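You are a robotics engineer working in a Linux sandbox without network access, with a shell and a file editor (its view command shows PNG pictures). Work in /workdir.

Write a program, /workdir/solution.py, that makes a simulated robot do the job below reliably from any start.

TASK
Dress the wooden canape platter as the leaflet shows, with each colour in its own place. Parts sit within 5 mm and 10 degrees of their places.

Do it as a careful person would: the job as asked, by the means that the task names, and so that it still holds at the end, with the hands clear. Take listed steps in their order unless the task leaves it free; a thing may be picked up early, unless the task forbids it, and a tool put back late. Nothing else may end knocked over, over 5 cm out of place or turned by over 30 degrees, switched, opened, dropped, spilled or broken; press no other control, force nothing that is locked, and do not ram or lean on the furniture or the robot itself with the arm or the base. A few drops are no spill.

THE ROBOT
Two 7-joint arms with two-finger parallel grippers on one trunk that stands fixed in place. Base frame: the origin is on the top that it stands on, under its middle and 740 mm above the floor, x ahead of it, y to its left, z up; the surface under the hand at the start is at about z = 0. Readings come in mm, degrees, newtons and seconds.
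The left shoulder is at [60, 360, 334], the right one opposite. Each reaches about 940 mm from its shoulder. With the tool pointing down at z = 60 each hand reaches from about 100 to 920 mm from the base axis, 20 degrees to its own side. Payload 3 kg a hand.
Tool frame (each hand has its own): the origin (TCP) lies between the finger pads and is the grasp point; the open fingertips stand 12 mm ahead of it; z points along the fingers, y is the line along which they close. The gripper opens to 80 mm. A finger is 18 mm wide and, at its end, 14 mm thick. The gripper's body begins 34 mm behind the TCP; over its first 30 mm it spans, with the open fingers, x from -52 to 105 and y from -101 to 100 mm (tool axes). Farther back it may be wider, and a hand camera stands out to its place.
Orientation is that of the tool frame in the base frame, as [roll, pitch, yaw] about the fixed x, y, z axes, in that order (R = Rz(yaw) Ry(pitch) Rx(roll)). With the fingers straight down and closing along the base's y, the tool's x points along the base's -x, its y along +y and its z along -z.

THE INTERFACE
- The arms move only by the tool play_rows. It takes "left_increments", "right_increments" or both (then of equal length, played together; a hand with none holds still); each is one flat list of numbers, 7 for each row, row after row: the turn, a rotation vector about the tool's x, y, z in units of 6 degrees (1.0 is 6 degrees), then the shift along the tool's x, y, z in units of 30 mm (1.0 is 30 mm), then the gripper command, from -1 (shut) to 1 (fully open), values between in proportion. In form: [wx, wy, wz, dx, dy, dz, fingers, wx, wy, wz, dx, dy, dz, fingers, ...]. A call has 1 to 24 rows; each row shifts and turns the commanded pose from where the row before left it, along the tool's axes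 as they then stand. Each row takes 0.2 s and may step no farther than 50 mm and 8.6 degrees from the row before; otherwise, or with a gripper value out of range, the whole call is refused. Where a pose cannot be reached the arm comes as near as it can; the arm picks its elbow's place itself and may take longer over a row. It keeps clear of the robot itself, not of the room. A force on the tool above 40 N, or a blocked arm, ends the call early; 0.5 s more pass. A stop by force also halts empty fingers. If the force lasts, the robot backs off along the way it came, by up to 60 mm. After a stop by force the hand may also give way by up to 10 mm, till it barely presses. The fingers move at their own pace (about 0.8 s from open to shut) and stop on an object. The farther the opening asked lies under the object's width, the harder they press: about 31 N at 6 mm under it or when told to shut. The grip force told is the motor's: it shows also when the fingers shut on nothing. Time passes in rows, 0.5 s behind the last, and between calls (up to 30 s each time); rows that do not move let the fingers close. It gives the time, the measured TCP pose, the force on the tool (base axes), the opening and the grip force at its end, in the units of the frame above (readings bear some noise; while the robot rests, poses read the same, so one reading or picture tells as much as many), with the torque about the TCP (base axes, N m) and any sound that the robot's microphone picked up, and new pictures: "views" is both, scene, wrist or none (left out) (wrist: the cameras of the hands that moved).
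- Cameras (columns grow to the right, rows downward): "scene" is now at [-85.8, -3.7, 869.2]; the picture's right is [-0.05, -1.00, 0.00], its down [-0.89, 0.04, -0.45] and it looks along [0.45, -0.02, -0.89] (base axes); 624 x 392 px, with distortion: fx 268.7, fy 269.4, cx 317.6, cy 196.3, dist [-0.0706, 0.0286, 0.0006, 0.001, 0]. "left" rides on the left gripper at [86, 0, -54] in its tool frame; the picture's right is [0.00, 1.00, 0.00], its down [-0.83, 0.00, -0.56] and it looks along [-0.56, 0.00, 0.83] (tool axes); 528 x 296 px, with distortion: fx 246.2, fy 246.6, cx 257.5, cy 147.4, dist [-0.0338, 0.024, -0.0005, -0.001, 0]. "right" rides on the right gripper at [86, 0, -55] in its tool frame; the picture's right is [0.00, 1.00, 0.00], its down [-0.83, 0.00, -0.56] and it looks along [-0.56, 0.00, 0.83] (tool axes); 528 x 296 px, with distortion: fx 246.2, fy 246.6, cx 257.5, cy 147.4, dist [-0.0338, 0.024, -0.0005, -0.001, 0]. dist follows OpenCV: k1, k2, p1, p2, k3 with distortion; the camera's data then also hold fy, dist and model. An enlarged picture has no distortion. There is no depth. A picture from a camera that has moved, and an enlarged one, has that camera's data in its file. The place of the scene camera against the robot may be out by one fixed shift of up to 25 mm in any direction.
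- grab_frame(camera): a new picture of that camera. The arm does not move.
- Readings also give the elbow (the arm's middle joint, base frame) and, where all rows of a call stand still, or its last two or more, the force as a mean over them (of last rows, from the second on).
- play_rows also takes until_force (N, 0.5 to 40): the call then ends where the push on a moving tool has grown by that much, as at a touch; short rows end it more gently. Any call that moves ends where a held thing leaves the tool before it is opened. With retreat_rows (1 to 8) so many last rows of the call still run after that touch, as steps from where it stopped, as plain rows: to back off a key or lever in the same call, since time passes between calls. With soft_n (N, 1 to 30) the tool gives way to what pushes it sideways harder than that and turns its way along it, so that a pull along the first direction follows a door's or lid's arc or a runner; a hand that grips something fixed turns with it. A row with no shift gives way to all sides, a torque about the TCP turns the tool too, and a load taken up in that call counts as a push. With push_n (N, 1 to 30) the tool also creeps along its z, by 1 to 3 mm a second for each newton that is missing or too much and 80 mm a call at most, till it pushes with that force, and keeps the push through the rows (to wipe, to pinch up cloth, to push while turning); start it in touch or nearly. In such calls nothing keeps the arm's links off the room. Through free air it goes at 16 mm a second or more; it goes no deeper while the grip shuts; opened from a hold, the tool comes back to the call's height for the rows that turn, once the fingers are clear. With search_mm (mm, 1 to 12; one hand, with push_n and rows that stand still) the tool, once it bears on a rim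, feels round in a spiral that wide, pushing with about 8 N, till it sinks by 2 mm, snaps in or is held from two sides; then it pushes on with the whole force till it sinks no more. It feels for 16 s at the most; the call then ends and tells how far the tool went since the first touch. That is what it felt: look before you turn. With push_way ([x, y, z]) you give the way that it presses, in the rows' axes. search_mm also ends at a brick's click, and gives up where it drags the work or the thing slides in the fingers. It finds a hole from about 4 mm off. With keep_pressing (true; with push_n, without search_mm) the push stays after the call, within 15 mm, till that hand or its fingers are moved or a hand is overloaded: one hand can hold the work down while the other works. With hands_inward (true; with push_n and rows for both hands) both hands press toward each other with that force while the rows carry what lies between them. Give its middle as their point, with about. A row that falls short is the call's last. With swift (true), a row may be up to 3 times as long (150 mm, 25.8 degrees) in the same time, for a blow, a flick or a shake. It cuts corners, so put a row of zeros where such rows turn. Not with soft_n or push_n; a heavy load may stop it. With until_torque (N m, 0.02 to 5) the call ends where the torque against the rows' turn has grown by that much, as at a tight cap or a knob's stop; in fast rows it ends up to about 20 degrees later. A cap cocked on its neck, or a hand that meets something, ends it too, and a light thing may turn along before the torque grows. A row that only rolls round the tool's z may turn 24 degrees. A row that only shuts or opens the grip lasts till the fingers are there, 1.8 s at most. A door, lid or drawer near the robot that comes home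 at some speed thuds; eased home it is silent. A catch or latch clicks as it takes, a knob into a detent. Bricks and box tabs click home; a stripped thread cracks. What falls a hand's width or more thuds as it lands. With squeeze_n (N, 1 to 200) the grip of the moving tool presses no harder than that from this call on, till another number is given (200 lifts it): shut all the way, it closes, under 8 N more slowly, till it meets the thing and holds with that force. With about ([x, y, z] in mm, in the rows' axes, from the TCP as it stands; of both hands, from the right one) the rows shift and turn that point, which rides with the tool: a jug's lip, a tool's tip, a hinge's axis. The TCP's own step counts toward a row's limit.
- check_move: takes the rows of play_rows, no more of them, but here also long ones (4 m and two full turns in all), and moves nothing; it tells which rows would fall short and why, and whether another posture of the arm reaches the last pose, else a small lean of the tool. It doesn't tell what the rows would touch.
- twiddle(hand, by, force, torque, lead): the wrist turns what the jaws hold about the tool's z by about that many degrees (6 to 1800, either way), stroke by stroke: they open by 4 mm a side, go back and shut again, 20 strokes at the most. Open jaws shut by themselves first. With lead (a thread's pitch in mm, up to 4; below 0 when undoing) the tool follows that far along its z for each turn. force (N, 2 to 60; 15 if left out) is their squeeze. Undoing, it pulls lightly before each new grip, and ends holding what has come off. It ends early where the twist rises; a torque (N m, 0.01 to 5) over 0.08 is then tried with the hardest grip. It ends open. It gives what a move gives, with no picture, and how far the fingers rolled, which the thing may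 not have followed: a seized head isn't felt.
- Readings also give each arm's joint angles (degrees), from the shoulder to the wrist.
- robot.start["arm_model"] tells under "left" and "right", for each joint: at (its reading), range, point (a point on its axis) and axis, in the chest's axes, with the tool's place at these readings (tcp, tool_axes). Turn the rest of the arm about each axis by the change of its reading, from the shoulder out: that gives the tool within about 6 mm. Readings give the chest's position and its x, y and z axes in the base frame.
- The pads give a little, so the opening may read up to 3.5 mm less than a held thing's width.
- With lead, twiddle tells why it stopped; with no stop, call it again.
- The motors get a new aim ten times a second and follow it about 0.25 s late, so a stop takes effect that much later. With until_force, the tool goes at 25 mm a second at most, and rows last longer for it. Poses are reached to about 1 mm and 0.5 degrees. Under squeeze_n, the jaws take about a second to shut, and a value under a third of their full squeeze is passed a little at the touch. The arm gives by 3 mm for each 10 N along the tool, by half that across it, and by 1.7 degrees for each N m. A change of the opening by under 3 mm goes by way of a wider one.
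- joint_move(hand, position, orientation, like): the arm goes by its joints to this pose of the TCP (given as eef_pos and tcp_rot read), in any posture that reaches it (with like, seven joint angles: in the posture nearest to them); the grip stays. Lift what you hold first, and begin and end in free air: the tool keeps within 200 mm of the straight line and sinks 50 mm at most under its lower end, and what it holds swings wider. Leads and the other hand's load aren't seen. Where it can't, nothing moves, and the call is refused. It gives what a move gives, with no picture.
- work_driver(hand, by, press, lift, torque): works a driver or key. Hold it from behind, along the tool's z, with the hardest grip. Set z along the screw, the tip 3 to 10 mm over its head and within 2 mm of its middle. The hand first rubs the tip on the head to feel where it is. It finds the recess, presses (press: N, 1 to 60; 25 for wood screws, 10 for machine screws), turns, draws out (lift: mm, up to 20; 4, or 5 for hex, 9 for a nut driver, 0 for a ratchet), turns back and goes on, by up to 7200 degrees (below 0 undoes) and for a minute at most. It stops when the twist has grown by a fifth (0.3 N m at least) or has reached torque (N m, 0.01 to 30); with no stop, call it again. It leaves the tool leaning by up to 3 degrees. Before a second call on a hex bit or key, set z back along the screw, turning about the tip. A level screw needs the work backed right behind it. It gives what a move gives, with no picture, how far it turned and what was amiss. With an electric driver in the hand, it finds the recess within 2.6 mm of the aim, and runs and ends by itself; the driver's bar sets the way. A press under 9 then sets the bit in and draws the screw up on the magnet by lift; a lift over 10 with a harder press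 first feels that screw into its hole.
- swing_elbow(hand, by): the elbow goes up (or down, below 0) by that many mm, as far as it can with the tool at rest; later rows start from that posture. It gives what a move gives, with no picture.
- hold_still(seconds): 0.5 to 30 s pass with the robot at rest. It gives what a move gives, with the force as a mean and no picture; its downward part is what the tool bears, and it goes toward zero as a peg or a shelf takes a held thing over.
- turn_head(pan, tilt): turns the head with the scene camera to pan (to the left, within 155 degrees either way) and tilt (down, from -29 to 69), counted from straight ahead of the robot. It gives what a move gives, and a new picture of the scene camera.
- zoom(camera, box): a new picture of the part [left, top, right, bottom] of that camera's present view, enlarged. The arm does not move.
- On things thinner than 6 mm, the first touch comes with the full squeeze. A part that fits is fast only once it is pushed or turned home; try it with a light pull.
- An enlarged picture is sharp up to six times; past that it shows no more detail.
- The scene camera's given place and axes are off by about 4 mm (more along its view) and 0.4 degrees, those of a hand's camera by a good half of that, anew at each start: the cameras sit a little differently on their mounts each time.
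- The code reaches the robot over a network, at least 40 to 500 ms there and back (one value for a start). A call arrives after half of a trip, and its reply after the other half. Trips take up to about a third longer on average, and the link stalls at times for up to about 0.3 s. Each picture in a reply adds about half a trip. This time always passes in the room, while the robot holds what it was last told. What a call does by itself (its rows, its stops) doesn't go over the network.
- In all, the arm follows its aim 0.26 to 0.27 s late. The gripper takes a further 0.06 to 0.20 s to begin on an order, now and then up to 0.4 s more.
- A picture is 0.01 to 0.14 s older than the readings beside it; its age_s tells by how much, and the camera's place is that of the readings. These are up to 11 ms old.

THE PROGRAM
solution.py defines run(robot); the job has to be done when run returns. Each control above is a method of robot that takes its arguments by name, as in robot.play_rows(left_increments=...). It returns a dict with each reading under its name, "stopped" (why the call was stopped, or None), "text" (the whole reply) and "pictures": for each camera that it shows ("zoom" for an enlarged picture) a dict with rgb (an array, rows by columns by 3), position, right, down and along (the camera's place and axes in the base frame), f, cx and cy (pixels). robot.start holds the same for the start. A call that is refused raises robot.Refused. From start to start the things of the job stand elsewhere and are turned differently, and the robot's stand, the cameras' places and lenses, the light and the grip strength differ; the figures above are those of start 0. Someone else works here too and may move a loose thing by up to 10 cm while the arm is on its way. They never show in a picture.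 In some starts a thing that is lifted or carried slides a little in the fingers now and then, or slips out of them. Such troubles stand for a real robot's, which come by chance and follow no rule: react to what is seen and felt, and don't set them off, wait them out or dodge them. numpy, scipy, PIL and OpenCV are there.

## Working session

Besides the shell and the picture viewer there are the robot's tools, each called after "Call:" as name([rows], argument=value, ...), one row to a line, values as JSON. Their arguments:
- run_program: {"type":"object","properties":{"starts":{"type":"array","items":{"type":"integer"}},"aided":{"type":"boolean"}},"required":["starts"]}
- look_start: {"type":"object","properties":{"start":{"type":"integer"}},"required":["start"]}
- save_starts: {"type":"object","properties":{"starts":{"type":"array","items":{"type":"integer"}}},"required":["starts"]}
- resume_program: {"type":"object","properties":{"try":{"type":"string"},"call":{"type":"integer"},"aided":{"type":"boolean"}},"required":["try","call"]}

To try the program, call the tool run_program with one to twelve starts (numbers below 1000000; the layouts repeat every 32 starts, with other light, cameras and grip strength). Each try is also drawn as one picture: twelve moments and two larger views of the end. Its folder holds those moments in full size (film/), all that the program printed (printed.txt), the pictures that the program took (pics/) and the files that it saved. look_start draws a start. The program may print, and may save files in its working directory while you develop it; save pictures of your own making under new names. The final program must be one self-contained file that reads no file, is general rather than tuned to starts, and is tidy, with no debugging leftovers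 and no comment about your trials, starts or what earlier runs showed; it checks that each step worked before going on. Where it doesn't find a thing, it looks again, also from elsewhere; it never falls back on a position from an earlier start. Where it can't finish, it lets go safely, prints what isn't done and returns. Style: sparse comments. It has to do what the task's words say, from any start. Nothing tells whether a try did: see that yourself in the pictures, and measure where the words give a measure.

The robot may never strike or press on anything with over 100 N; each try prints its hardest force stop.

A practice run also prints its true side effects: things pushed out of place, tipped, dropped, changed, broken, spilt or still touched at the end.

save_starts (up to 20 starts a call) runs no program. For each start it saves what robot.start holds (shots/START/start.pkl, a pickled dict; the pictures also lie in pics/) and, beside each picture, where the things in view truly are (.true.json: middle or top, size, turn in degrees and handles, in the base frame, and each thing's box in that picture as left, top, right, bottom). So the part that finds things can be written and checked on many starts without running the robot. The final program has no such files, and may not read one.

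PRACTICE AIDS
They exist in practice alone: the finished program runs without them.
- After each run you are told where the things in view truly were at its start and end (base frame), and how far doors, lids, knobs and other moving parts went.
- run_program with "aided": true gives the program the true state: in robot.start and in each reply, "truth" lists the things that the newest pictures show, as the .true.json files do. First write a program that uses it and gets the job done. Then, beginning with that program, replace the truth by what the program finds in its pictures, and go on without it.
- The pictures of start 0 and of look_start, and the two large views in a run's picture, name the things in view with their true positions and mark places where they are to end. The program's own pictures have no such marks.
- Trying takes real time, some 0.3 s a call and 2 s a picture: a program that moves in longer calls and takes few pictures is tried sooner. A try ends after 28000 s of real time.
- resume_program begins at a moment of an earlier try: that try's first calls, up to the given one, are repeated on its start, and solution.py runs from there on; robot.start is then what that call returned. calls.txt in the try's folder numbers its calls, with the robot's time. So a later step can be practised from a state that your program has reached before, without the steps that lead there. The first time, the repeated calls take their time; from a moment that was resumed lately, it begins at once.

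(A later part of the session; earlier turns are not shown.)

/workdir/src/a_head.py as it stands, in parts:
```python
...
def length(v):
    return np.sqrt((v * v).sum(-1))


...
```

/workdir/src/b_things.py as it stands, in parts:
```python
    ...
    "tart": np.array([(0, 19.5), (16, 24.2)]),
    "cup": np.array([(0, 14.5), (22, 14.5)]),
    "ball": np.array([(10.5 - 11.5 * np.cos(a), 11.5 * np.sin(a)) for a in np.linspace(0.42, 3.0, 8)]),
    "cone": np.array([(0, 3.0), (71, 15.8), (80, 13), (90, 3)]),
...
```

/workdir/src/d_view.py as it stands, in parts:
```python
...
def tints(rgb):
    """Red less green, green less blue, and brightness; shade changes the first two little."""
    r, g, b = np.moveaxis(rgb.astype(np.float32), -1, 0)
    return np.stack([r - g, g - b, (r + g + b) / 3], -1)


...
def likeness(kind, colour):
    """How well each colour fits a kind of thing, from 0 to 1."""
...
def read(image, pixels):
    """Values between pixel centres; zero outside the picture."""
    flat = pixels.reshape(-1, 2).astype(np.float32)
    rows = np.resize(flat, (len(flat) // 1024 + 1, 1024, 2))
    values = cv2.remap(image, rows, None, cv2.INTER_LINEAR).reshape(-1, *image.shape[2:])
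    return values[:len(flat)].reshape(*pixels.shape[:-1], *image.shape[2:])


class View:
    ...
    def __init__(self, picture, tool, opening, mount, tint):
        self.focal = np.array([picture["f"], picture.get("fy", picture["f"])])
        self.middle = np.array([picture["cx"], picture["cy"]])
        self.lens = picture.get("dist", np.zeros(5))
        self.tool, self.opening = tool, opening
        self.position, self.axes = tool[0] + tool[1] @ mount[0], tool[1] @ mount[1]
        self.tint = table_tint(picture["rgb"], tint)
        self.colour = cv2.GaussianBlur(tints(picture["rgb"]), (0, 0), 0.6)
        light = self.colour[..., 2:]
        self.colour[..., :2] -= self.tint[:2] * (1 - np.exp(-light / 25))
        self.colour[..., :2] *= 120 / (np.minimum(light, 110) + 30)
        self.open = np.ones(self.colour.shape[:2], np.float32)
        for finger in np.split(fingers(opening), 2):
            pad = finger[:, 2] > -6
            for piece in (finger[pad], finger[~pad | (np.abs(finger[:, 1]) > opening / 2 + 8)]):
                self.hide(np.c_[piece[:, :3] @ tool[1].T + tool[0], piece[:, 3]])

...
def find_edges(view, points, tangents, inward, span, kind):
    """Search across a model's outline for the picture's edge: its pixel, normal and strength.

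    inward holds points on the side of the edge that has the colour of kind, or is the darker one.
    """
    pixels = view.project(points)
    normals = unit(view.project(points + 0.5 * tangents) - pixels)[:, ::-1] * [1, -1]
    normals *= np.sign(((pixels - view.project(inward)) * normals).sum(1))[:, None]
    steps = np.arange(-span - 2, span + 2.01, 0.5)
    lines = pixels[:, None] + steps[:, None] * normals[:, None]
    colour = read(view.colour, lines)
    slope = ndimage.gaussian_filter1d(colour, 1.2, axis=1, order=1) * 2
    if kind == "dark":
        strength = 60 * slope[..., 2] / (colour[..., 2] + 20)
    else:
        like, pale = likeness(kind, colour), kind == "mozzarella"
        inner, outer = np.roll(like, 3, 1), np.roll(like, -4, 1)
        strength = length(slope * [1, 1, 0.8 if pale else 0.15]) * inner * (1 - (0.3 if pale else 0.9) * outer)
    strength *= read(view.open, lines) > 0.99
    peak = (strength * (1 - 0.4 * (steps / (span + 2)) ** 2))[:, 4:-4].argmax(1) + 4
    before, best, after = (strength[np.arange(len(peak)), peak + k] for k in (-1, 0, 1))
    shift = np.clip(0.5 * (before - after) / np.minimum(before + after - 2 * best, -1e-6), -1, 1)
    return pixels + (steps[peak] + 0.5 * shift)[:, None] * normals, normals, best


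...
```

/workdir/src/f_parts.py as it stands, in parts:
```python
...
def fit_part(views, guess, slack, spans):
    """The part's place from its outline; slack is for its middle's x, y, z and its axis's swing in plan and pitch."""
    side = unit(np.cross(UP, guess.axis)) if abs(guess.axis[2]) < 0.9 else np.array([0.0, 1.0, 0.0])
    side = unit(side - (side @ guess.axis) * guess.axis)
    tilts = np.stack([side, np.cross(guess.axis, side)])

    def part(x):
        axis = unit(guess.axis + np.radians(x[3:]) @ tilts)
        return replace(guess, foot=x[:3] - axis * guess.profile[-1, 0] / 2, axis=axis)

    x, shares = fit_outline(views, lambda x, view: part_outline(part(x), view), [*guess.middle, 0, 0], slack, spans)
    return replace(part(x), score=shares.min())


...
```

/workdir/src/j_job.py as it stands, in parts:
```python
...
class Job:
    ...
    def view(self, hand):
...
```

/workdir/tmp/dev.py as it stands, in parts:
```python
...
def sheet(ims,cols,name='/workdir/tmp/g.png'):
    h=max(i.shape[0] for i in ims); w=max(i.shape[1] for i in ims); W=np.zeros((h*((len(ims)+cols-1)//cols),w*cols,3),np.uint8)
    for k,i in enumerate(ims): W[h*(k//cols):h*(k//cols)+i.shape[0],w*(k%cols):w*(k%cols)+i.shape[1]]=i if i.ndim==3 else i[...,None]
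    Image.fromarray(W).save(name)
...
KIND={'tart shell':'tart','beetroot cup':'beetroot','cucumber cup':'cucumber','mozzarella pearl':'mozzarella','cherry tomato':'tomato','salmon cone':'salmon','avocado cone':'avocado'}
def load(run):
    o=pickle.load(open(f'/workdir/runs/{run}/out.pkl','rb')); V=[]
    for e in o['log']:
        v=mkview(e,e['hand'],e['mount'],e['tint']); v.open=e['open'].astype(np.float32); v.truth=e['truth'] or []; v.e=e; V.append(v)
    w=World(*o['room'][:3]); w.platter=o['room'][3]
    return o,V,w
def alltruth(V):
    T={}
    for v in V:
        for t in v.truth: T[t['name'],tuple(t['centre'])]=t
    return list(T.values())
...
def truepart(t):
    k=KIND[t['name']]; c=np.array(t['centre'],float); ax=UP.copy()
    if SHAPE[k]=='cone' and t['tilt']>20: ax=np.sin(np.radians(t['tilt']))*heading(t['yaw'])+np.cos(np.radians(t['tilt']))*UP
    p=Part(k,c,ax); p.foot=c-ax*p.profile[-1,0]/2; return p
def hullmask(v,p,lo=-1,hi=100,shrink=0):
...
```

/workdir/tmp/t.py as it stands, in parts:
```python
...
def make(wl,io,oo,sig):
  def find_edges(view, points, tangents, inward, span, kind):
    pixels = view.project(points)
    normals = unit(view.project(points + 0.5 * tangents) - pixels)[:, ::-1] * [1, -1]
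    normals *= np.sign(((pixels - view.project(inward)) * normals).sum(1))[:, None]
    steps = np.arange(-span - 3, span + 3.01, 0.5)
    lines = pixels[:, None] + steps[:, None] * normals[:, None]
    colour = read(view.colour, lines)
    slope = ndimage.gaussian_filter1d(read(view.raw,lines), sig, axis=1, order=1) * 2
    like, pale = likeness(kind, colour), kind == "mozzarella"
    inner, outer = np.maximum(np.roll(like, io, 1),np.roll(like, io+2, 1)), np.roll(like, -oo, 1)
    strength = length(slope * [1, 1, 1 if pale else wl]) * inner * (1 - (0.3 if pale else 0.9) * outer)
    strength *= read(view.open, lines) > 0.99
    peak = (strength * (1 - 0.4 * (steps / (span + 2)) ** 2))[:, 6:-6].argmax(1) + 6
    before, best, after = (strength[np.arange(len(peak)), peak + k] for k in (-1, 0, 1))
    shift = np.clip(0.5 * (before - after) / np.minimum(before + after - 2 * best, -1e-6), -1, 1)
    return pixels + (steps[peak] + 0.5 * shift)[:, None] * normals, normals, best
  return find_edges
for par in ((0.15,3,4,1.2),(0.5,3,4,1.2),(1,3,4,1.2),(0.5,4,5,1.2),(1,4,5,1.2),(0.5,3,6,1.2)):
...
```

```bash
cd /workdir; cat src/g_world.py src/h_plan.py src/i_hand.py src/j_job.py src/z_dev.py
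```

```text
# ---------------------------------------------------------------- what stands in the way

CLUTTER = 34  # the height allowed for trays, the cone stand and other low things
STAND = [Block([-100, y - 95, -FAR], [132, y + 95, 140]) for y in (-360, 360)]
STAND += [Column(60, y, 62, 334) for y in (-360, 360)]
STAND += [Column(-25, 0, 62, 25), Block([-95, -32, -FAR], [62, 32, 120]), Block([-110, -30, -FAR], [-15, 30, FAR])]
STAND_HULLS = [balls([-100, 132], [y - 95, y + 95], [0, 60], 0) for y in (-360, 360)]
STAND_HULLS += [balls([60], [y], [60, 160, 260, 334], 66) for y in (-360, 360)]
STAND_HULLS += [balls([-60], [0], np.arange(0, 900, 60), 36), balls([-60, 35], [0], [100], 30)]


class World:
    def __init__(self, back, right, leaflets):
        self.back, self.right, self.leaflets = back, right, leaflets
        self.platter, self.parts = None, []
        self.grid = Grid((back - 900, right), (back, right + 1300), 4)
        self.wood = np.zeros(self.grid.points.shape[:2], np.float32)
        self.from_clutter = self.wood.copy()

    def screens(self):
        """The tall things, which also block the view."""
        return STAND + [leaflet_block(leaflet) for leaflet in self.leaflets]

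    def hulls(self):
        corners = [(*(np.array([0, side * LEAFLET_HALF, 0]) + edge * step), 0) for side in (-1, 1)
                   for edge in (296 * LEAFLET_SLOPE, np.array([193, 0, 0])) for step in np.linspace(0, 1, 5)]
        return STAND_HULLS + [np.c_[on_platter(leaflet, np.array(corners)[:, :3]), np.zeros(len(corners))]
                              for leaflet in self.leaflets]

    def floor(self, point):
        on_deck = self.platter is not None and platter_blocks(self.platter)[0].distance(point * [1, 1, 0]) < -5
        return DECK - 2.0 if on_deck else 1.0

    def note_table(self, view):
        self.wood = np.maximum(self.wood, view.at(view.like("table") * view.open, self.grid.points))
        other = self.wood < 0.5
        for part in self.parts:
            near = length(self.grid.points - part.middle) < 90
            other[near] &= part.distance(self.grid.points[near] + part.middle[2] * UP) > 8
        other = ndimage.binary_opening(other, iterations=1)
        self.from_clutter = (ndimage.distance_transform_edt(~other) * self.grid.step).astype(np.float32)

    def room(self, centres, radii, skip=(), low=None):
        """How far each ball is from the nearest thing; the balls marked low may go down among the clutter."""
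        x, y, z = np.moveaxis(centres, -1, 0)
        nearest = np.minimum(np.minimum(z, self.back - x), y - self.right)
        other_job = Block([self.back - 600, self.leaflets[1][1] - 140, -FAR], [FAR, FAR, 150])
        for thing in self.screens() + [other_job]:
            nearest = np.minimum(nearest, thing.distance(centres))
        down = z - radii < 150
        if down.any():
            points = centres[down]
            gaps = np.hypot(self.grid.look_up(self.from_clutter, points), np.maximum(points[:, 2] - CLUTTER, 0))
            if low is not None:
                gaps[np.broadcast_to(low, down.shape)[down]] = FAR
            for thing in platter_blocks(self.platter) if self.platter is not None else []:
                gaps = np.minimum(gaps, thing.distance(points))
            sizes = np.broadcast_to(radii, down.shape)[down]
            for part in self.parts:
                near = length(points - part.middle) - sizes < 80
                if part not in skip and near.any():
                    gaps[near] = np.minimum(gaps[near], part.distance(points[near]))
            nearest[down] = np.minimum(nearest[down], gaps)
        return nearest - radii


# ---------------------------------------------------------------- planning one arm's moves

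class Planner:
    """Postures and ways for one arm, while the other stands still in the posture idle."""

    def __init__(self, world, arm, other, idle):
        self.world, self.arm, self.random = world, arm, np.random.default_rng()
        (p,), (R,) = other.pose(idle)
        self.idle = np.r_[other.body(idle)[0], [p + R @ [20, 0, -70]]], np.r_[other.radii, 130]

    def hand_room(self, p, R, opening, held=None, skip=(), among=False):
        """The hand's least clearance at each pose; among lets fingers and held part down among the clutter."""
        local = self.hand(opening, held)
        centres = np.einsum("nij,kj->nki", R, local[:, :3]) + p[:, None]
        low = (np.arange(len(local)) >= len(PALM)) & among
        return self.world.room(centres, local[:, 3], skip, low).min(1)

    @staticmethod
    def hand(opening, held):
        return np.vstack([PALM + [0, 0, 0, 1.5], fingers(opening)] + ([held.balls()] if held else []))

    def arm_room(self, q):
        """The links' least clearance, and the hand's from the robot, less a margin."""
        body, (p, R) = self.arm.body(q), self.arm.pose(q)
        coarse = np.vstack([PALM[26:], balls([0], [-45, 45], [-8], 22)])
        hand = np.einsum("nij,kj->nki", R, coarse[:, :3]) + p[:, None]
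        centres, radii = np.concatenate([body, hand], 1), np.r_[self.arm.radii, coarse[:, 3]]
        apart = length(centres[:, :, None] - self.idle[0]) - radii[:, None] - self.idle[1]
        rooms = [self.world.room(body[:, 4:], self.arm.radii[4:]).min(1), apart.min((1, 2)) - 20,
                 self.arm.own_room(body, hand, coarse[:, 3])]
        return np.min(rooms, 0) - 10

    def strain(self, q):
        """How awkward each posture is; infinite at a joint's limit."""
        spare = np.minimum(q - self.arm.low - [0, 0, 0, 12, 0, 0, 0], self.arm.high - q)
        twist = ((q[:, [0, 2, 4]] / [130, 100, 100]) ** 2).sum(1)
        return np.where(spare.min(1) > 4, 2 * np.exp(-spare / 10).sum(1) + twist, np.inf)

    def postures(self, p, R, near, tries=3, rise=0):
        """The best posture for each tool pose and its cost; it must be able to rise from there."""
        count, arm = len(p), self.arm
        seeds = self.random.normal([0, 15, 0, 120, 0, 55, 0], [50, 35, 60, 15, 60, 25, 0], (tries, count, 7))
        seeds[0] = [0, 15, 0, 120, 0, 55, 0]
        bearing = np.degrees(np.arctan2(p[:, 1] - arm.points[0, 1], p[:, 0] - arm.points[0, 0]))
        seeds[..., 0] += np.sign(arm.axes[0, 2]) * bearing - seeds[..., 2] * 0.6
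        seeds, p, R = seeds.reshape(-1, 7), np.tile(p, (tries, 1)), np.tile(R, (tries, 1, 1))
        left = arm.pose(seeds)[1].transpose(0, 2, 1) @ R
        roll = np.degrees(np.arctan2(left[:, 1, 0] - left[:, 0, 1], left[:, 0, 0] + left[:, 1, 1]))
        middle = (arm.low[6] + arm.high[6]) / 2
        seeds[:, 6] = (np.sign(arm.axes[6] @ arm.tool[:, 2]) * roll - middle + 180) % 360 - 180 + middle
        q, reached = arm.solve(p, R, np.clip(seeds, arm.low + 5, arm.high - 5), rounds=22, ease=0.25)
        cost = np.where(reached, self.strain(q) + length(q - near) / 150, np.inf)
        for lift in {0, rise}:
            good = np.isfinite(cost)
            if good.any():
                there, reached = arm.solve(p[good] + lift * UP, R[good], q[good], rounds=4)
                room = self.arm_room(there)
                usable = reached & (room > 0) & np.isfinite(self.strain(there)) & (np.abs(there - q[good]).max(1) < 30)
                cost[good] += np.where(usable, np.exp(-room / 15), np.inf)
        best = cost.reshape(tries, count).argmin(0) * count + np.arange(count)
        return q[best], cost[best]

    def way(self, start, goal, opening, held):
        """Postures that lead from start to goal in straight joint moves, or None."""
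        def room(q):
            return np.minimum(self.arm_room(q) + 8, self.hand_room(*self.arm.pose(q), opening, held))

        def free(q):
            needed = np.minimum(at_ends[0] - 2 + length(q - start) / 3, at_ends[1] - 2 + length(q - goal) / 3)
            return room(q) >= np.minimum(needed, 15)

        def passable(a, b):
            return free(np.linspace(a, b, int(length(b - a) / 2.5) + 2)).all()

        ends = np.array([start, goal])
        at_ends = room(ends)
        if passable(start, goal):
            return [goal]
        both = np.vstack([ends, ends, ends, ends, ends.mean(0), ends.mean(0)])
        p, R = self.arm.pose(both)
        raised = self.arm.solve(p + np.array([40, 40, 100, 100, 200, 200, 350, 350, 80, 200])[:, None] * UP, R, both, 10)[0]
        for spread in (15, 35, 60):
            blend = self.random.random((80, 1))
            extra = raised[2] * blend + raised[3] * (1 - blend) + self.random.normal(0, spread, (80, 7))
            nodes = np.clip(np.vstack([raised, PARKED, extra]), self.arm.low + 4, self.arm.high - 4)
            nodes = np.vstack([ends, nodes[free(nodes)]])
            spans, known = length(nodes[:, None] - nodes) + 20, set()
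            for _ in range(120):
                total, before = dijkstra(spans, indices=0, return_predecessors=True)
                if np.isinf(total[1]):
                    break
                chain = [1]
                while chain[-1]:
                    chain.append(before[chain[-1]])
                for a, b in zip(chain, chain[1:]):
                    if (a, b) not in known and not passable(nodes[a], nodes[b]):
                        spans[a, b] = spans[b, a] = 0
                        break
                    known.add((a, b))
                else:
                    return list(nodes[chain[-2::-1]])
        return None

    def looks(self, target, distance, mount, near, wanted=None, tries=2):
        """Postures, best first, in which the camera has the target in sight; more of wanted in view is better."""
        frames, costs = [], []
        for lean in (0, 15, 30, 45):
            for bearing in self.random.uniform(0, 60) + np.arange(0, 360, 60 if lean else 360):
                for roll in range(0, 360, 30):
                    frames.append(Rotation.from_rotvec(heading(bearing) * lean, degrees=True).as_matrix() @ turn("z", roll) @ DOWN)
                    costs.append((lean / 22) ** 2)
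        frames, costs = np.array(frames), np.array(costs)
        eyes = target - frames @ unit(np.array([0, -0.12, 1])) * distance
        R = frames @ mount[1].T
        p = eyes - R @ mount[0]
        rays = target + (eyes - target)[:, None] * np.linspace(0.04, 0.9, 20)[:, None]
        hidden = np.min([screen.distance(rays).min(1) for screen in self.world.screens()], 0) < 5
        keep = np.flatnonzero(~hidden & (self.hand_room(p, R, 80) > 20))
        if not len(keep):
            return []
        q, cost = self.postures(p[keep], R[keep], near, tries)
        shade = length(rays[keep, :, None] - self.arm.body(q)[:, None]) - self.arm.radii
        idle = length(rays[keep, :, None] - self.idle[0]) - self.idle[1]
        cost += costs[keep] + np.where(np.minimum(shade.min((1, 2)), idle.min((1, 2))) > 10, 0, np.inf)
        if wanted is not None:
            x, y, z = np.einsum("nki,nij->jnk", wanted - eyes[keep, None], frames[keep])
            covered = ((np.abs(x) < z) & (y > -0.57 * z) & (y < 0.3 * z) & (x * x + y * y + z * z < SHARP ** 2)).sum(1)
            cost -= 8 * covered / max(covered.max(), 1)
        return [(cost[k], q[k]) for k in np.argsort(cost)[:4] if np.isfinite(cost[k])]


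# ---------------------------------------------------------------- moving and looking

PARKED = np.array([0.0, -34, 0, 109, 0, 120, 0])
SQUEEZE = 10
SHARP = 620  # parts are told apart up to this far from a camera


class Trouble(Exception):
    """A step did not work out."""


class Link:
    """The robot and its latest readings."""

    def __init__(self, robot):
        self.robot, self.state = robot, robot.start

    def call(self, control, **arguments):
        try:
            self.state = getattr(self.robot, control)(**arguments)
        except self.robot.Refused as refusal:
            raise Trouble(f"{control} was refused: {refusal}") from None
        return self.state["stopped"]


class Hand:
    def __init__(self, link, name):
        self.link, self.name, self.arm = link, name, Arm(link.state, name)
        self.grip, self.held, self.tint = 80.0, None, None
        self.mount = camera_mount(link.state["pictures"][name], self.pose, self.opening)

    @property
    def pose(self):
        angles = self.link.state[f"{self.name}_tcp_rot"]
        return np.array(self.link.state[f"{self.name}_eef_pos"]), turn("xyz", angles)

    @property
    def joints(self):
        return np.array(self.link.state[f"{self.name}_joint angles"])

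    @property
    def opening(self):
        return self.link.state[f"{self.name}_opening"]

    def rows(self, rows, **options):
        flat = [float(value) for row in rows for value in (*row, self.grip / 40 - 1)]
        return self.link.call("play_rows", **{f"{self.name}_increments": flat}, **options)

    def line(self, p, R=None, step=20, **options):
        """Move straight to a pose; tells why the move was stopped, if it was."""
        here, axes = self.pose
        spin = np.zeros(3) if R is None else Rotation.from_matrix(axes.T @ R).as_rotvec(degrees=True)
        count = int(min(max(length(p - here) / step, length(spin) / 5) + 1, 24))
        rows = []
        for _ in range(count):
            rows.append([*(spin / count / 6), *((p - here) @ axes / count / 30)])
            axes = axes @ Rotation.from_rotvec(spin / count, degrees=True).as_matrix()
        return self.rows(rows, **options)

    def rise(self, by, step=20):
        return self.line(self.pose[0] + by * UP, step=step)

    def set_fingers(self, opening):
        if abs(min(opening, 80) - self.grip) > 0.5:
            self.grip = min(opening, 80)
            self.rows([np.zeros(6)] * 2, squeeze_n=SQUEEZE)

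    def joint_move(self, goal):
        """Go straight through joint space, in steps short enough to leave the robot no other way."""
        start = self.joints
        for q in np.linspace(start, goal, int(np.abs((goal - start) / [40, 40, 50, 40, 70, 70, 120]).max()) + 2)[1:]:
            (p,), (R,) = self.arm.pose(q)
            stopped = self.link.call("joint_move", hand=self.name, position=p.tolist(), like=q.tolist(),
                                     orientation=Rotation.from_matrix(R).as_euler("xyz", degrees=True).tolist())
            if stopped:
                raise Trouble(stopped)

    def view(self):
        picture = self.link.robot.grab_frame(camera=self.name)["pictures"][self.name]
        view = View(picture, self.pose, self.opening, self.mount, self.tint)
        if self.tint is None:
            self.tint = view.tint
        return view


# ---------------------------------------------------------------- the job

class Job:
    def __init__(self, robot):
        self.link = Link(robot)
        self.hands = [Hand(self.link, name) for name in ("left", "right")]
        self.world = None

    def other(self, hand):
        return self.hands[1 - self.hands.index(hand)]

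    def planner(self, hand):
        return Planner(self.world, hand.arm, self.other(hand).arm, PARKED)

    def travel(self, hand, goal):
        other = self.other(hand)
        if goal is not PARKED and np.abs(other.joints - PARKED).max() > 12:
            self.travel(other, PARKED)
        planner = Planner(self.world, hand.arm, other.arm, other.joints)
        way = planner.way(hand.joints, goal, hand.opening, hand.held)
        if way is None:
            raise Trouble("there is no free way")
        for q in way:
            hand.joint_move(q)

    def view(self, hand):
        view = hand.view()
        for solid in self.world.hulls():
            view.hide(solid)
        for each in self.hands:
            body = np.c_[each.arm.body(each.joints)[0], each.arm.radii + 5]
            for k in range(len(body) - (4 if each is hand else 1)):
                view.hide(body[k:k + 2])
        return view

    def look(self, target, distance, hands=None, wanted=None):
        """A picture of the target by whichever hand gets it most easily."""
        for tries, scale in ((2, 1), (6, 1.3)):
            options = [(cost + 1.5 * (length(self.other(hand).joints - PARKED) > 20), hand, q) for hand in hands or self.hands
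                       for cost, q in self.planner(hand).looks(target, distance * scale, hand.mount, hand.joints, wanted, tries)]
            for _, hand, q in sorted(options, key=lambda option: option[0])[:3]:
                try:
                    self.travel(hand, q)
                    return hand, self.view(hand)
                except Trouble:
                    continue
        raise Trouble("no camera can be brought over that place")

    def take_in_room(self):
        for hand in self.hands:
            hand.set_fingers(80)
            hand.rise(max(480 - hand.pose[0][2], 0), step=35)
            hand.joint_move(PARKED)
        views = [hand.view() for hand in self.hands]
        back, right = find_walls(views)
        self.world = world = World(back, right, find_leaflets(views, back, right))
        world.platter, _ = find_platter(views, (back - 640, right + 250), (world.leaflets[0][0] - 60, right + 950))
        for view in views:
            for solid in world.hulls():
                view.hide(solid)
            world.note_table(view)

    def search(self, enough, distance=430):
        """Look over the table, most hidden part first, until enough() holds."""
        world = self.world
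        grid = Grid((world.back - 760, world.right + 110), (world.back - 40, world.right + 1080), 20)
        cells = grid.points + 12 * UP
        unseen = np.min([screen.distance(cells) for screen in world.screens()], 0) > 12
        while unseen.any() and not enough():
            crowd = ndimage.gaussian_filter(unseen.astype(float), 5, mode="constant") * unseen
            target = cells.reshape(-1, 3)[crowd.argmax()]
            try:
                _, view = self.look(target, distance, wanted=cells[unseen])
                self.take_stock(view)
                in_sight = view.at(cv2.erode(view.open, np.ones((15, 15)), borderValue=0), cells) > 0.99
                unseen &= ~(in_sight & (length(cells - view.position) < SHARP))
            except Trouble:
                pass
            unseen &= length(cells - target) > 50


import pickle, time
LOG = []
_view = Hand.view
def _dev_view(self):
    reply = self.link.robot.grab_frame(camera=self.name)
    picture = reply["pictures"][self.name]
    view = View(picture, self.pose, self.opening, self.mount, self.tint)
    if self.tint is None:
        self.tint = view.tint
    LOG.append(dict(pic=picture, hand=self.name, r={k: v for k, v in self.link.state.items() if k not in ("pictures", "arm_model")}, truth=reply.get("truth"), mount=self.mount, tint=self.tint, view=view))
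    return view
Hand.view = _dev_view
_call = Link.call
DEV = []
def _dev_call(self, control, **a):
    t = self.state["clock"]
    try:
        s = _call(self, control, **a)
    except Trouble as e:
        print("REFUSED", e, a); raise
    if control == "joint_move":
        d = np.array(self.state[a["hand"] + "_joint angles"]) - a["like"]
        DEV.append((np.abs(d).max(), length(np.array(self.state[a["hand"] + "_eef_pos"]) - a["position"]), self.state["clock"] - t))
        if np.abs(d).max() > 8: print("posture", a["hand"], np.round(a["like"]), np.round(d))
    if s: print("stopped", control, s[:80])
    return s
Link.call = _dev_call
Job.take_stock = lambda self, view: self.world.note_table(view)

def run(robot):
    t0 = time.time()
    job = Job(robot)
    try:
        job.take_in_room()
        job.search(lambda: False)
        n = len(LOG)
        truth = {}
        for e in LOG:
            for t in e["truth"] or []: truth[t["name"], tuple(t["centre"])] = t
        seen = set()
        for (name, c), t in truth.items():
            if name not in seen and ("cone" in name or np.random.rand() < .6):
                seen.add(name)
                try: job.look(np.array(c), 250)
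                except Trouble as e: print("look", name, c, e)
        d = np.array(DEV)
        print("views", n, len(LOG), "things", len(truth), "moves", len(d), "dev", d.mean(0).round(2), d.max(0).round(2), "clock", job.link.state["clock"], round(time.time() - t0))
    finally:
        for e in LOG: e["open"] = e.pop("view").open.astype(np.uint8)
        w = job.world
        pickle.dump(dict(log=LOG, room=(w.back, w.right, w.leaflets, w.platter), wood=w.wood), open("out.pkl", "wb"))
```

```bash
cd /workdir; cat tmp/dev.py tmp/ev.py tmp/fake.py; ls runs tmp
```

```text
import glob, pickle, sys, time, json
for _f in sorted(glob.glob('/workdir/src/[a-y]_*.py')): exec(compile(open(_f).read(),_f,'exec'))
from PIL import Image
np.set_printoptions(precision=2,suppress=True,linewidth=200)
def toolof(r,h): return (np.array(r[h+'_eef_pos']),Rotation.from_euler('xyz',r[h+'_tcp_rot'],degrees=True).as_matrix())
def mkview(e,h,mount=None,tint=None):
    r=e['r']; tool=toolof(r,h)
    if mount is None: mount=camera_mount(e['pic'],tool,r[h+'_opening'])
    v=View(e['pic'],tool,r[h+'_opening'],mount,tint); v.rgb=e['pic']['rgb']; v.mount=mount; return v
def sheet(ims,cols,name='/workdir/tmp/g.png'):
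    h=max(i.shape[0] for i in ims); w=max(i.shape[1] for i in ims); W=np.zeros((h*((len(ims)+cols-1)//cols),w*cols,3),np.uint8)
    for k,i in enumerate(ims): W[h*(k//cols):h*(k//cols)+i.shape[0],w*(k%cols):w*(k%cols)+i.shape[1]]=i if i.ndim==3 else i[...,None]
    Image.fromarray(W).save(name)
def dots(im,v,pieces,sc=1,col=(0,255,255),off=(0,0)):
    for P,T,I,k in pieces:
        for p,t in zip(v.project(P),T):
            if t.any() and abs(p).max()<5000: cv2.circle(im,(int((p[0]+.5-off[0])*sc),int((p[1]+.5-off[1])*sc)),1,col,-1)
def text(im,s,at=(3,12),col=(0,255,255)): cv2.putText(im,str(s),(int(at[0]),int(at[1])),cv2.FONT_HERSHEY_SIMPLEX,0.4,col,1)
KIND={'tart shell':'tart','beetroot cup':'beetroot','cucumber cup':'cucumber','mozzarella pearl':'mozzarella','cherry tomato':'tomato','salmon cone':'salmon','avocado cone':'avocado'}
def load(run):
    o=pickle.load(open(f'/workdir/runs/{run}/out.pkl','rb')); V=[]
    for e in o['log']:
        v=mkview(e,e['hand'],e['mount'],e['tint']); v.open=e['open'].astype(np.float32); v.truth=e['truth'] or []; v.e=e; V.append(v)
    w=World(*o['room'][:3]); w.platter=o['room'][3]
    return o,V,w
def alltruth(V):
    T={}
    for v in V:
        for t in v.truth: T[t['name'],tuple(t['centre'])]=t
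    return list(T.values())
def crop(v,c,half=60,size=150):
    p=v.project(np.array(c,float)); r=half*246/length(v.position-c); sc=size/(2*r)
    M=np.array([[sc,0,(0.5-(p[0]-r))*sc-.5],[0,sc,(0.5-(p[1]-r))*sc-.5]]); 
    return cv2.warpAffine(v.rgb,M,(size,size),flags=cv2.INTER_CUBIC),sc,(p[0]-r,p[1]-r)
def truepart(t):
    k=KIND[t['name']]; c=np.array(t['centre'],float); ax=UP.copy()
    if SHAPE[k]=='cone' and t['tilt']>20: ax=np.sin(np.radians(t['tilt']))*heading(t['yaw'])+np.cos(np.radians(t['tilt']))*UP
    p=Part(k,c,ax); p.foot=c-ax*p.profile[-1,0]/2; return p
def hullmask(v,p,lo=-1,hi=100,shrink=0):
    pr=p.profile; hs=np.unique(np.clip(np.r_[pr[:,0],lo,hi],max(lo,pr[0,0]),min(hi,pr[-1,0]))); rs=np.interp(hs,*pr.T)
    P=np.vstack([ring(24)*r+h*UP for h,r in zip(hs,rs)])@swing(UP,p.axis).T+p.foot
    m=np.zeros(v.open.shape,np.uint8)
    if ((P-v.position)@v.axes[:,2]).min()>30: cv2.fillConvexPoly(m,cv2.convexHull((v.project(P)*8).round().astype(np.int32)),1,shift=3)
    if shrink>0: m=cv2.erode(m,np.ones((2*shrink+1,)*2,np.uint8))
    if shrink<0: m=cv2.dilate(m,np.ones((-2*shrink+1,)*2,np.uint8))
    return (m>0)&(v.open>0)
exec(open('/workdir/tmp/dev.py').read())
import collections,os
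stat=collections.defaultdict(list); bad=[]; n=0; tt=0
for run in [r for r in sorted(os.listdir('runs')) if any(r.startswith(a) for a in sys.argv[1:])]:
    o,V,w=load(run); T=[t for t in alltruth(V) if t['name'] in KIND]
    for i,v in enumerate(V[2:],2):
        c=v.position-v.axes[:,2]*v.position[2]/v.axes[2,2]
        grid=Grid(np.maximum(c[:2]-520,[w.back-860,w.right]),np.minimum(c[:2]+520,[w.back,w.right+1130]),2.5)
        t0=time.time(); F=find_parts(v,grid,w.floor); tt+=time.time()-t0; n+=1
        F=[f for f in F if length(f.middle-v.position)<SHARP]
        used=set()
        for t in T:
            c=np.array(t['centre']); k=KIND[t['name']]
            m=[f for f in F if f.kind==k and length(f.middle-c)<10]
            vis=v.sees(c+ring(8)*(45 if SHAPE[k]=='cone' else 25)).all() and length(c-v.position)<SHARP
            if m:
                used.add(id(m[0])); stat[k,bool(length(c-v.position)<330)].append(np.r_[m[0].middle-c,m[0].score,1])
            elif vis:
                im,sc,off=crop(v,c); text(im,f'miss {k}'); text(im,f'{run[4:]} {i}',(3,145)); bad.append(im)
        for f in F:
            if id(f) not in used and not (f.score>.75 and sum(KIND[t['name']]==f.kind for t in T)<2):
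                im,sc,off=crop(v,f.middle); dots(im,v,part_outline(f,v),sc,off=off); text(im,f'FP {f.kind} {f.score:.2f}'); text(im,f'{run[4:]} {i}',(3,145)); bad.append(im)
for k in sorted(stat):
    a=np.array(stat[k]); print(k,len(a),'mean',a.mean(0)[:4],'sd',a.std(0)[:4],'p2,10 score',np.percentile(a[:,3],[2,10]).round(2))
print(len(bad),'bad; s/view',tt/n)
if bad: sheet(bad[:96],12)
# offline stand-in for the robot: kinematics only
exec(open('/workdir/tmp/dev.py').read())
def fakejob(s):
    o=pickle.load(open(f'/workdir/runs/009_start{s}/out.pkl','rb')); st=pickle.load(open(f'/workdir/shots/{s}/start.pkl','rb'))
    class R:
        start=st; Refused=Exception
        def __init__(s): s.st=dict(st); s.arms={h:Arm(st,h) for h in('left','right')}; s.n=0
        def joint_move(s,hand,position,orientation,like):
            s.st=dict(s.st); s.st[hand+'_joint angles']=like; s.st[hand+'_eef_pos']=position; s.st[hand+'_tcp_rot']=orientation; s.n+=1; return s.st
        def play_rows(s,**k): return s.st
        def grab_frame(s,camera): return dict(pictures={camera:o[camera]['pic']})
    return Job(R())
runs:
002_start1
004_start5
005_start5
006_start5
007_start5
008_start5
009_start0
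009_start1
009_start14
009_start2
009_start3
009_start4
009_start6
009_start7
010_start0
010_start1
010_start14
010_start7
011_start34
011_start35
011_start36
011_start38
011_start45
011_start48
011_start54
011_start60

tmp:
col.pkl
col.py
dev.py
ev.py
fake.py
g.png
grid.py
lay.png
lay.py
lib0.py
m0.png
m12.png
m18.png
m24.png
m30.png
m6.png
mont.py
show.py
show2.py
t.py
t2.py
```

```bash
cd /workdir; python - <<'E'
import re
p='src/d_view.py'; s=open(p).read()
s=s.replace('''        self.colour = cv2.GaussianBlur(tints(picture["rgb"]), (0, 0), 0.6)
        light = self.colour[..., 2:]
''','''        self.raw = cv2.GaussianBlur(tints(picture["rgb"]), (0, 0), 0.6)
        self.colour, light = self.raw.copy(), self.raw[..., 2:]
''')
old=s[s.index("    steps = np.arange(-span - 2"):s.index("    before, best, after")]
new='''    steps = np.arange(-span - 3, span + 3.01, 0.5)
    lines = pixels[:, None] + steps[:, None] * normals[:, None]
    colour = read(view.colour, lines)
    slope = ndimage.gaussian_filter1d(read(view.raw, lines), 1.2, axis=1, order=1) * 2
    if kind == "dark":
        strength = 60 * slope[..., 2] / (colour[..., 2] + 20)
    else:
        like, pale = likeness(kind, colour), kind == "mozzarella"
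        inner, outer = np.maximum(np.roll(like, 3, 1), np.roll(like, 5, 1)), np.roll(like, -4, 1)
        strength = length(slope * [1, 1, 1 if pale else 0.2]) * inner * (1 - (0.3 if pale else 0.9) * outer)
    strength *= read(view.open, lines) > 0.99
    peak = (strength * (1 - 0.4 * (steps / (span + 2)) ** 2))[:, 6:-6].argmax(1) + 6
'''
s=s.replace(old,new); open(p,'w').write(s)
p='src/b_things.py'; s=open(p).read()
s=s.replace("[(0, 14.5), (22, 14.5)]","[(0, 14.2), (22, 14.2)]").replace("(10.5 - 11.5 * np.cos(a), 11.5 * np.sin(a))","(10.5 - 11.3 * np.cos(a), 11.3 * np.sin(a))")
open(p,'w').write(s)
E
time python tmp/ev.py 010 011
```

```text
('avocado', False) 135 mean [-0.47  0.88  0.18  0.92] sd [1.68 1.47 0.86 0.06] p2,10 score [0.78 0.85]
('avocado', True) 40 mean [-0.49  0.35 -0.32  0.93] sd [1.   0.8  0.77 0.07] p2,10 score [0.77 0.87]
('beetroot', False) 144 mean [-0.58 -0.55 -0.38  0.92] sd [1.75 1.71 1.69 0.1 ] p2,10 score [0.63 0.77]
('beetroot', True) 52 mean [-0.71 -0.07 -0.43  0.86] sd [0.91 0.93 1.3  0.12] p2,10 score [0.57 0.7 ]
('cucumber', False) 153 mean [-0.29 -0.04  0.36  0.97] sd [1.41 1.42 1.27 0.05] p2,10 score [0.83 0.9 ]
('cucumber', True) 39 mean [-0.62  0.25  0.29  0.94] sd [1.04 1.05 1.39 0.1 ] p2,10 score [0.59 0.87]
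('mozzarella', False) 115 mean [-0.67 -0.13  0.79  0.98] sd [1.41 1.26 0.18 0.06] p2,10 score [0.8  0.92]
('mozzarella', True) 34 mean [-0.46 -0.18  1.06  0.97] sd [0.48 0.61 0.22 0.06] p2,10 score [0.8  0.91]
('salmon', False) 67 mean [-0.38  0.6   0.22  0.93] sd [1.39 1.5  0.29 0.06] p2,10 score [0.78 0.87]
('salmon', True) 19 mean [-0.54 -0.2  -0.62  0.92] sd [0.85 0.81 0.65 0.11] p2,10 score [0.63 0.79]
('tart', False) 260 mean [-0.76  0.22 -0.06  0.88] sd [1.72 1.96 2.09 0.13] p2,10 score [0.56 0.69]
('tart', True) 64 mean [-0.65 -0.21  0.07  0.89] sd [1.03 0.94 1.71 0.11] p2,10 score [0.7  0.72]
('tomato', False) 133 mean [-0.6  -0.02  0.35  1.  ] sd [1.43 1.44 0.94 0.02] p2,10 score [1. 1.]
('tomato', True) 41 mean [-0.65 -0.14 -0.16  1.  ] sd [0.67 0.74 1.14 0.01] p2,10 score [0.99 1.  ]
305 bad; s/view 0.9659181060269475
real	4m28.012s
user	4m23.055s
sys	0m1.437s
```

View /workdir/tmp/g.png

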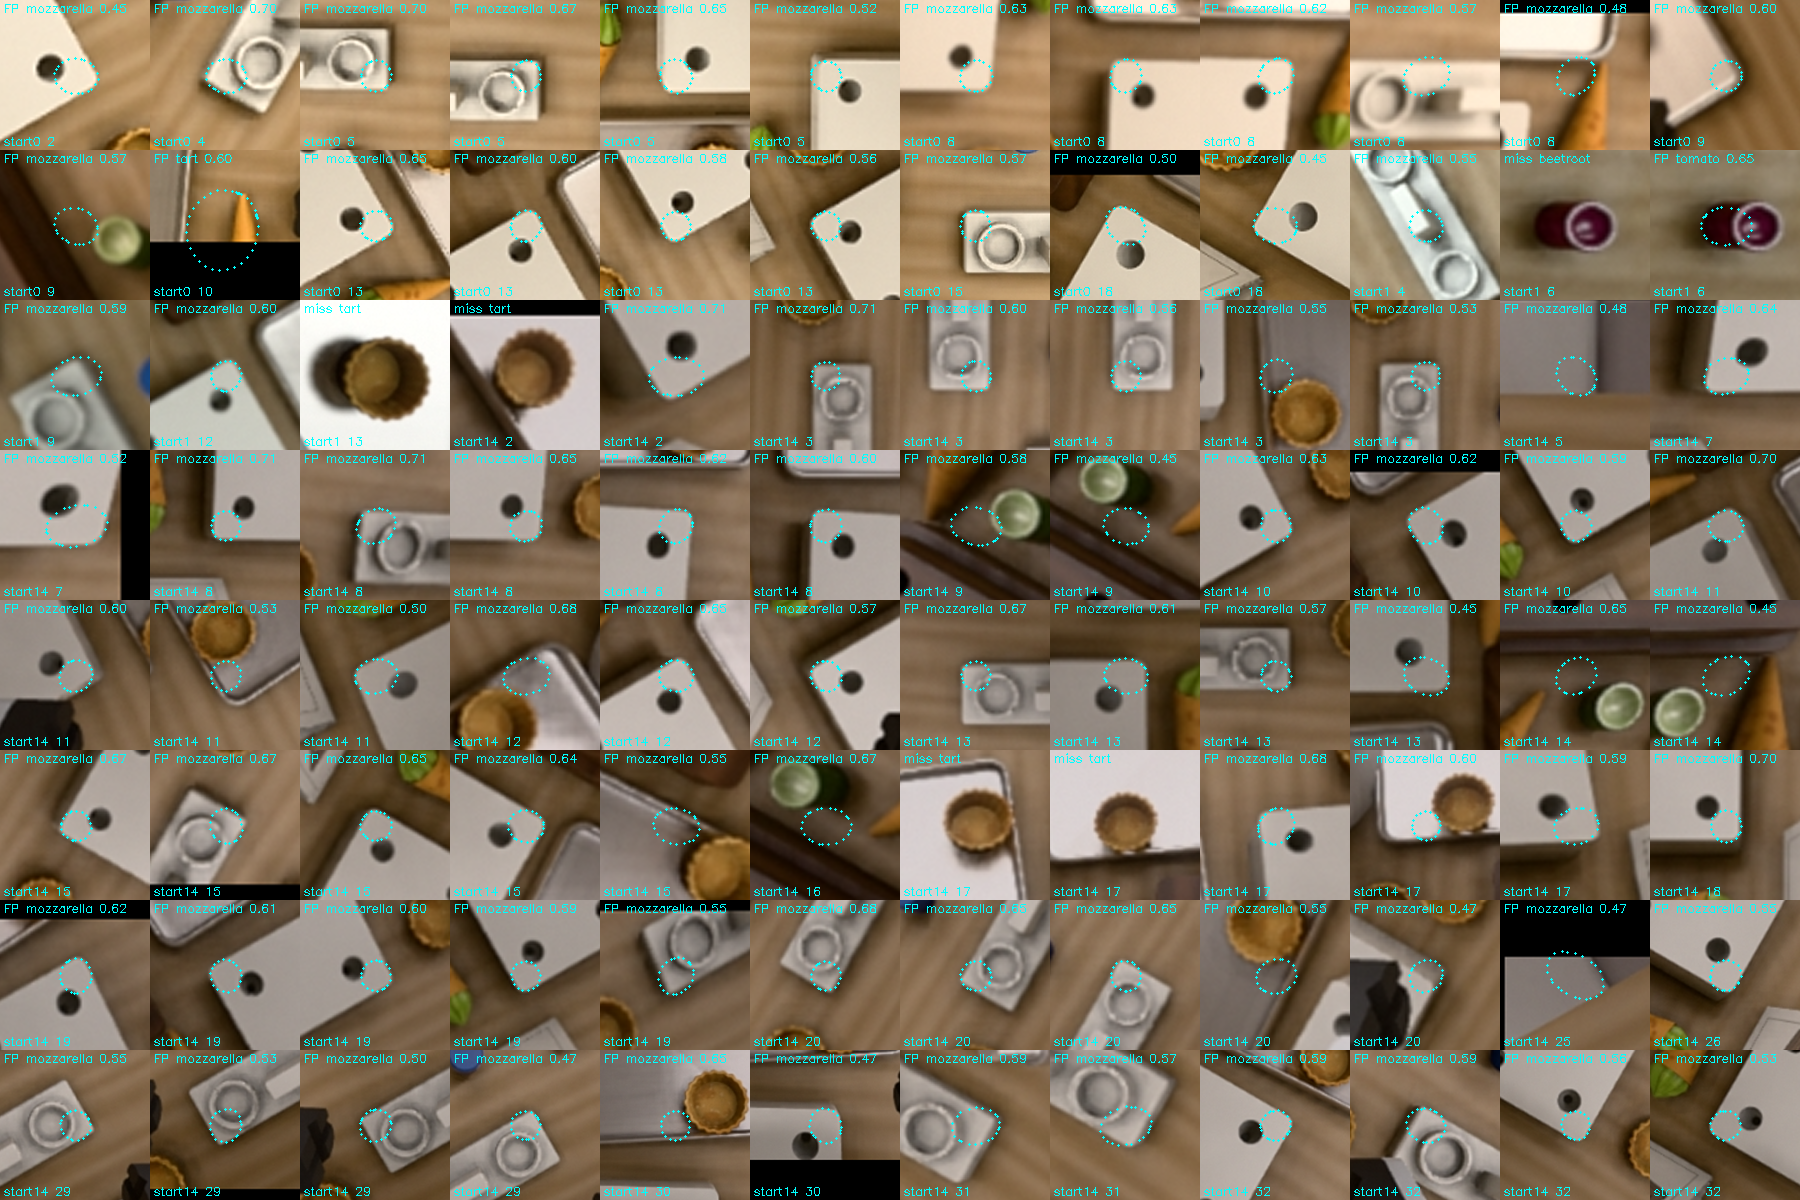

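```bash
cd /workdir; python - <<'E'
p='src/f_parts.py'; s=open(p).read()
s=s.replace("score=shares.min())",'score=shares.min() ** (3 if guess.shape == "ball" else 1))')
open(p,'w').write(s)
E
cat > tmp/t.py <<'E'
exec(open('/workdir/tmp/dev.py').read())
ims=[]
for run,idx in (('010_start1',[13,6]),('010_start14',[2,17])):
    o,V,w=load(run); T=alltruth(V)
    for i in idx:
        v=V[i]; print(run,i,v.tint)
        ims.append(v.rgb); ims.append((v.like('tart' if i!=6 else 'beetroot')*255).astype(np.uint8))
        for t in T:
            if KIND.get(t['name'])==('tart' if i!=6 else 'beetroot'):
                m=hullmask(v,truepart(t),shrink=1)
                if m.sum()>20:
                    c=v.colour[m]; print('  ',t['centre'],np.percentile(np.degrees(np.arctan2(c[:,1],c[:,0])),[10,50,90]),np.percentile(np.hypot(c[:,0],c[:,1]),[10,50,90]),np.percentile(c[:,2],[10,50,90]))
sheet(ims,2)
E
python tmp/t.py
```

```text
010_start1 13 [19.56 33.78 72.44]
   [255.0, 93.0, 8.0] [53.38 63.93 70.21] [24.2  33.3  38.04] [32.58 59.96 77.69]
   [349.0, 304.0, 12.0] [-37.41  42.22  64.6 ] [ 7.33 17.22 25.83] [22.96 56.95 88.09]
010_start1 6 [17.   31.44 83.26]
   [221.0, -60.0, 11.0] [-81.49 -54.31 -26.36] [ 30.15  67.56 107.86] [ 14.54  41.31 121.83]
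   [192.0, -182.0, 11.0] [-67.18 -50.85 -25.89] [ 39.96  71.42 119.17] [14.87 43.03 86.1 ]
010_start14 2 [24.44 27.11 80.78]
   [279.0, -294.0, 12.0] [29.49 52.92 60.76] [10.75 21.81 28.54] [ 31.82  69.07 108.61]
   [137.0, -491.0, 8.0] [48.43 62.39 68.79] [21.59 28.73 33.09] [26.09 47.22 68.69]
   [198.0, -405.0, 12.0] [-21.33  41.97  58.1 ] [ 6.25 12.81 22.29] [ 38.61  69.73 101.36]
010_start14 17 [25.89 27.22 92.  ]
   [279.0, -294.0, 12.0] [19.21 53.44 61.82] [ 4.84 19.39 26.58] [ 48.38  85.79 109.27]
   [137.0, -491.0, 8.0] [60.4  67.74 72.57] [25.8  30.94 35.28] [32.25 50.5  67.37]
   [425.0, -236.0, 8.0] [56.64 63.95 71.51] [22.23 30.75 36.57] [30.94 64.77 88.03]
   [198.0, -405.0, 12.0] [-75.65  45.98  60.49] [ 3.59 12.03 21.92] [ 54.81  84.07 104.03]
```

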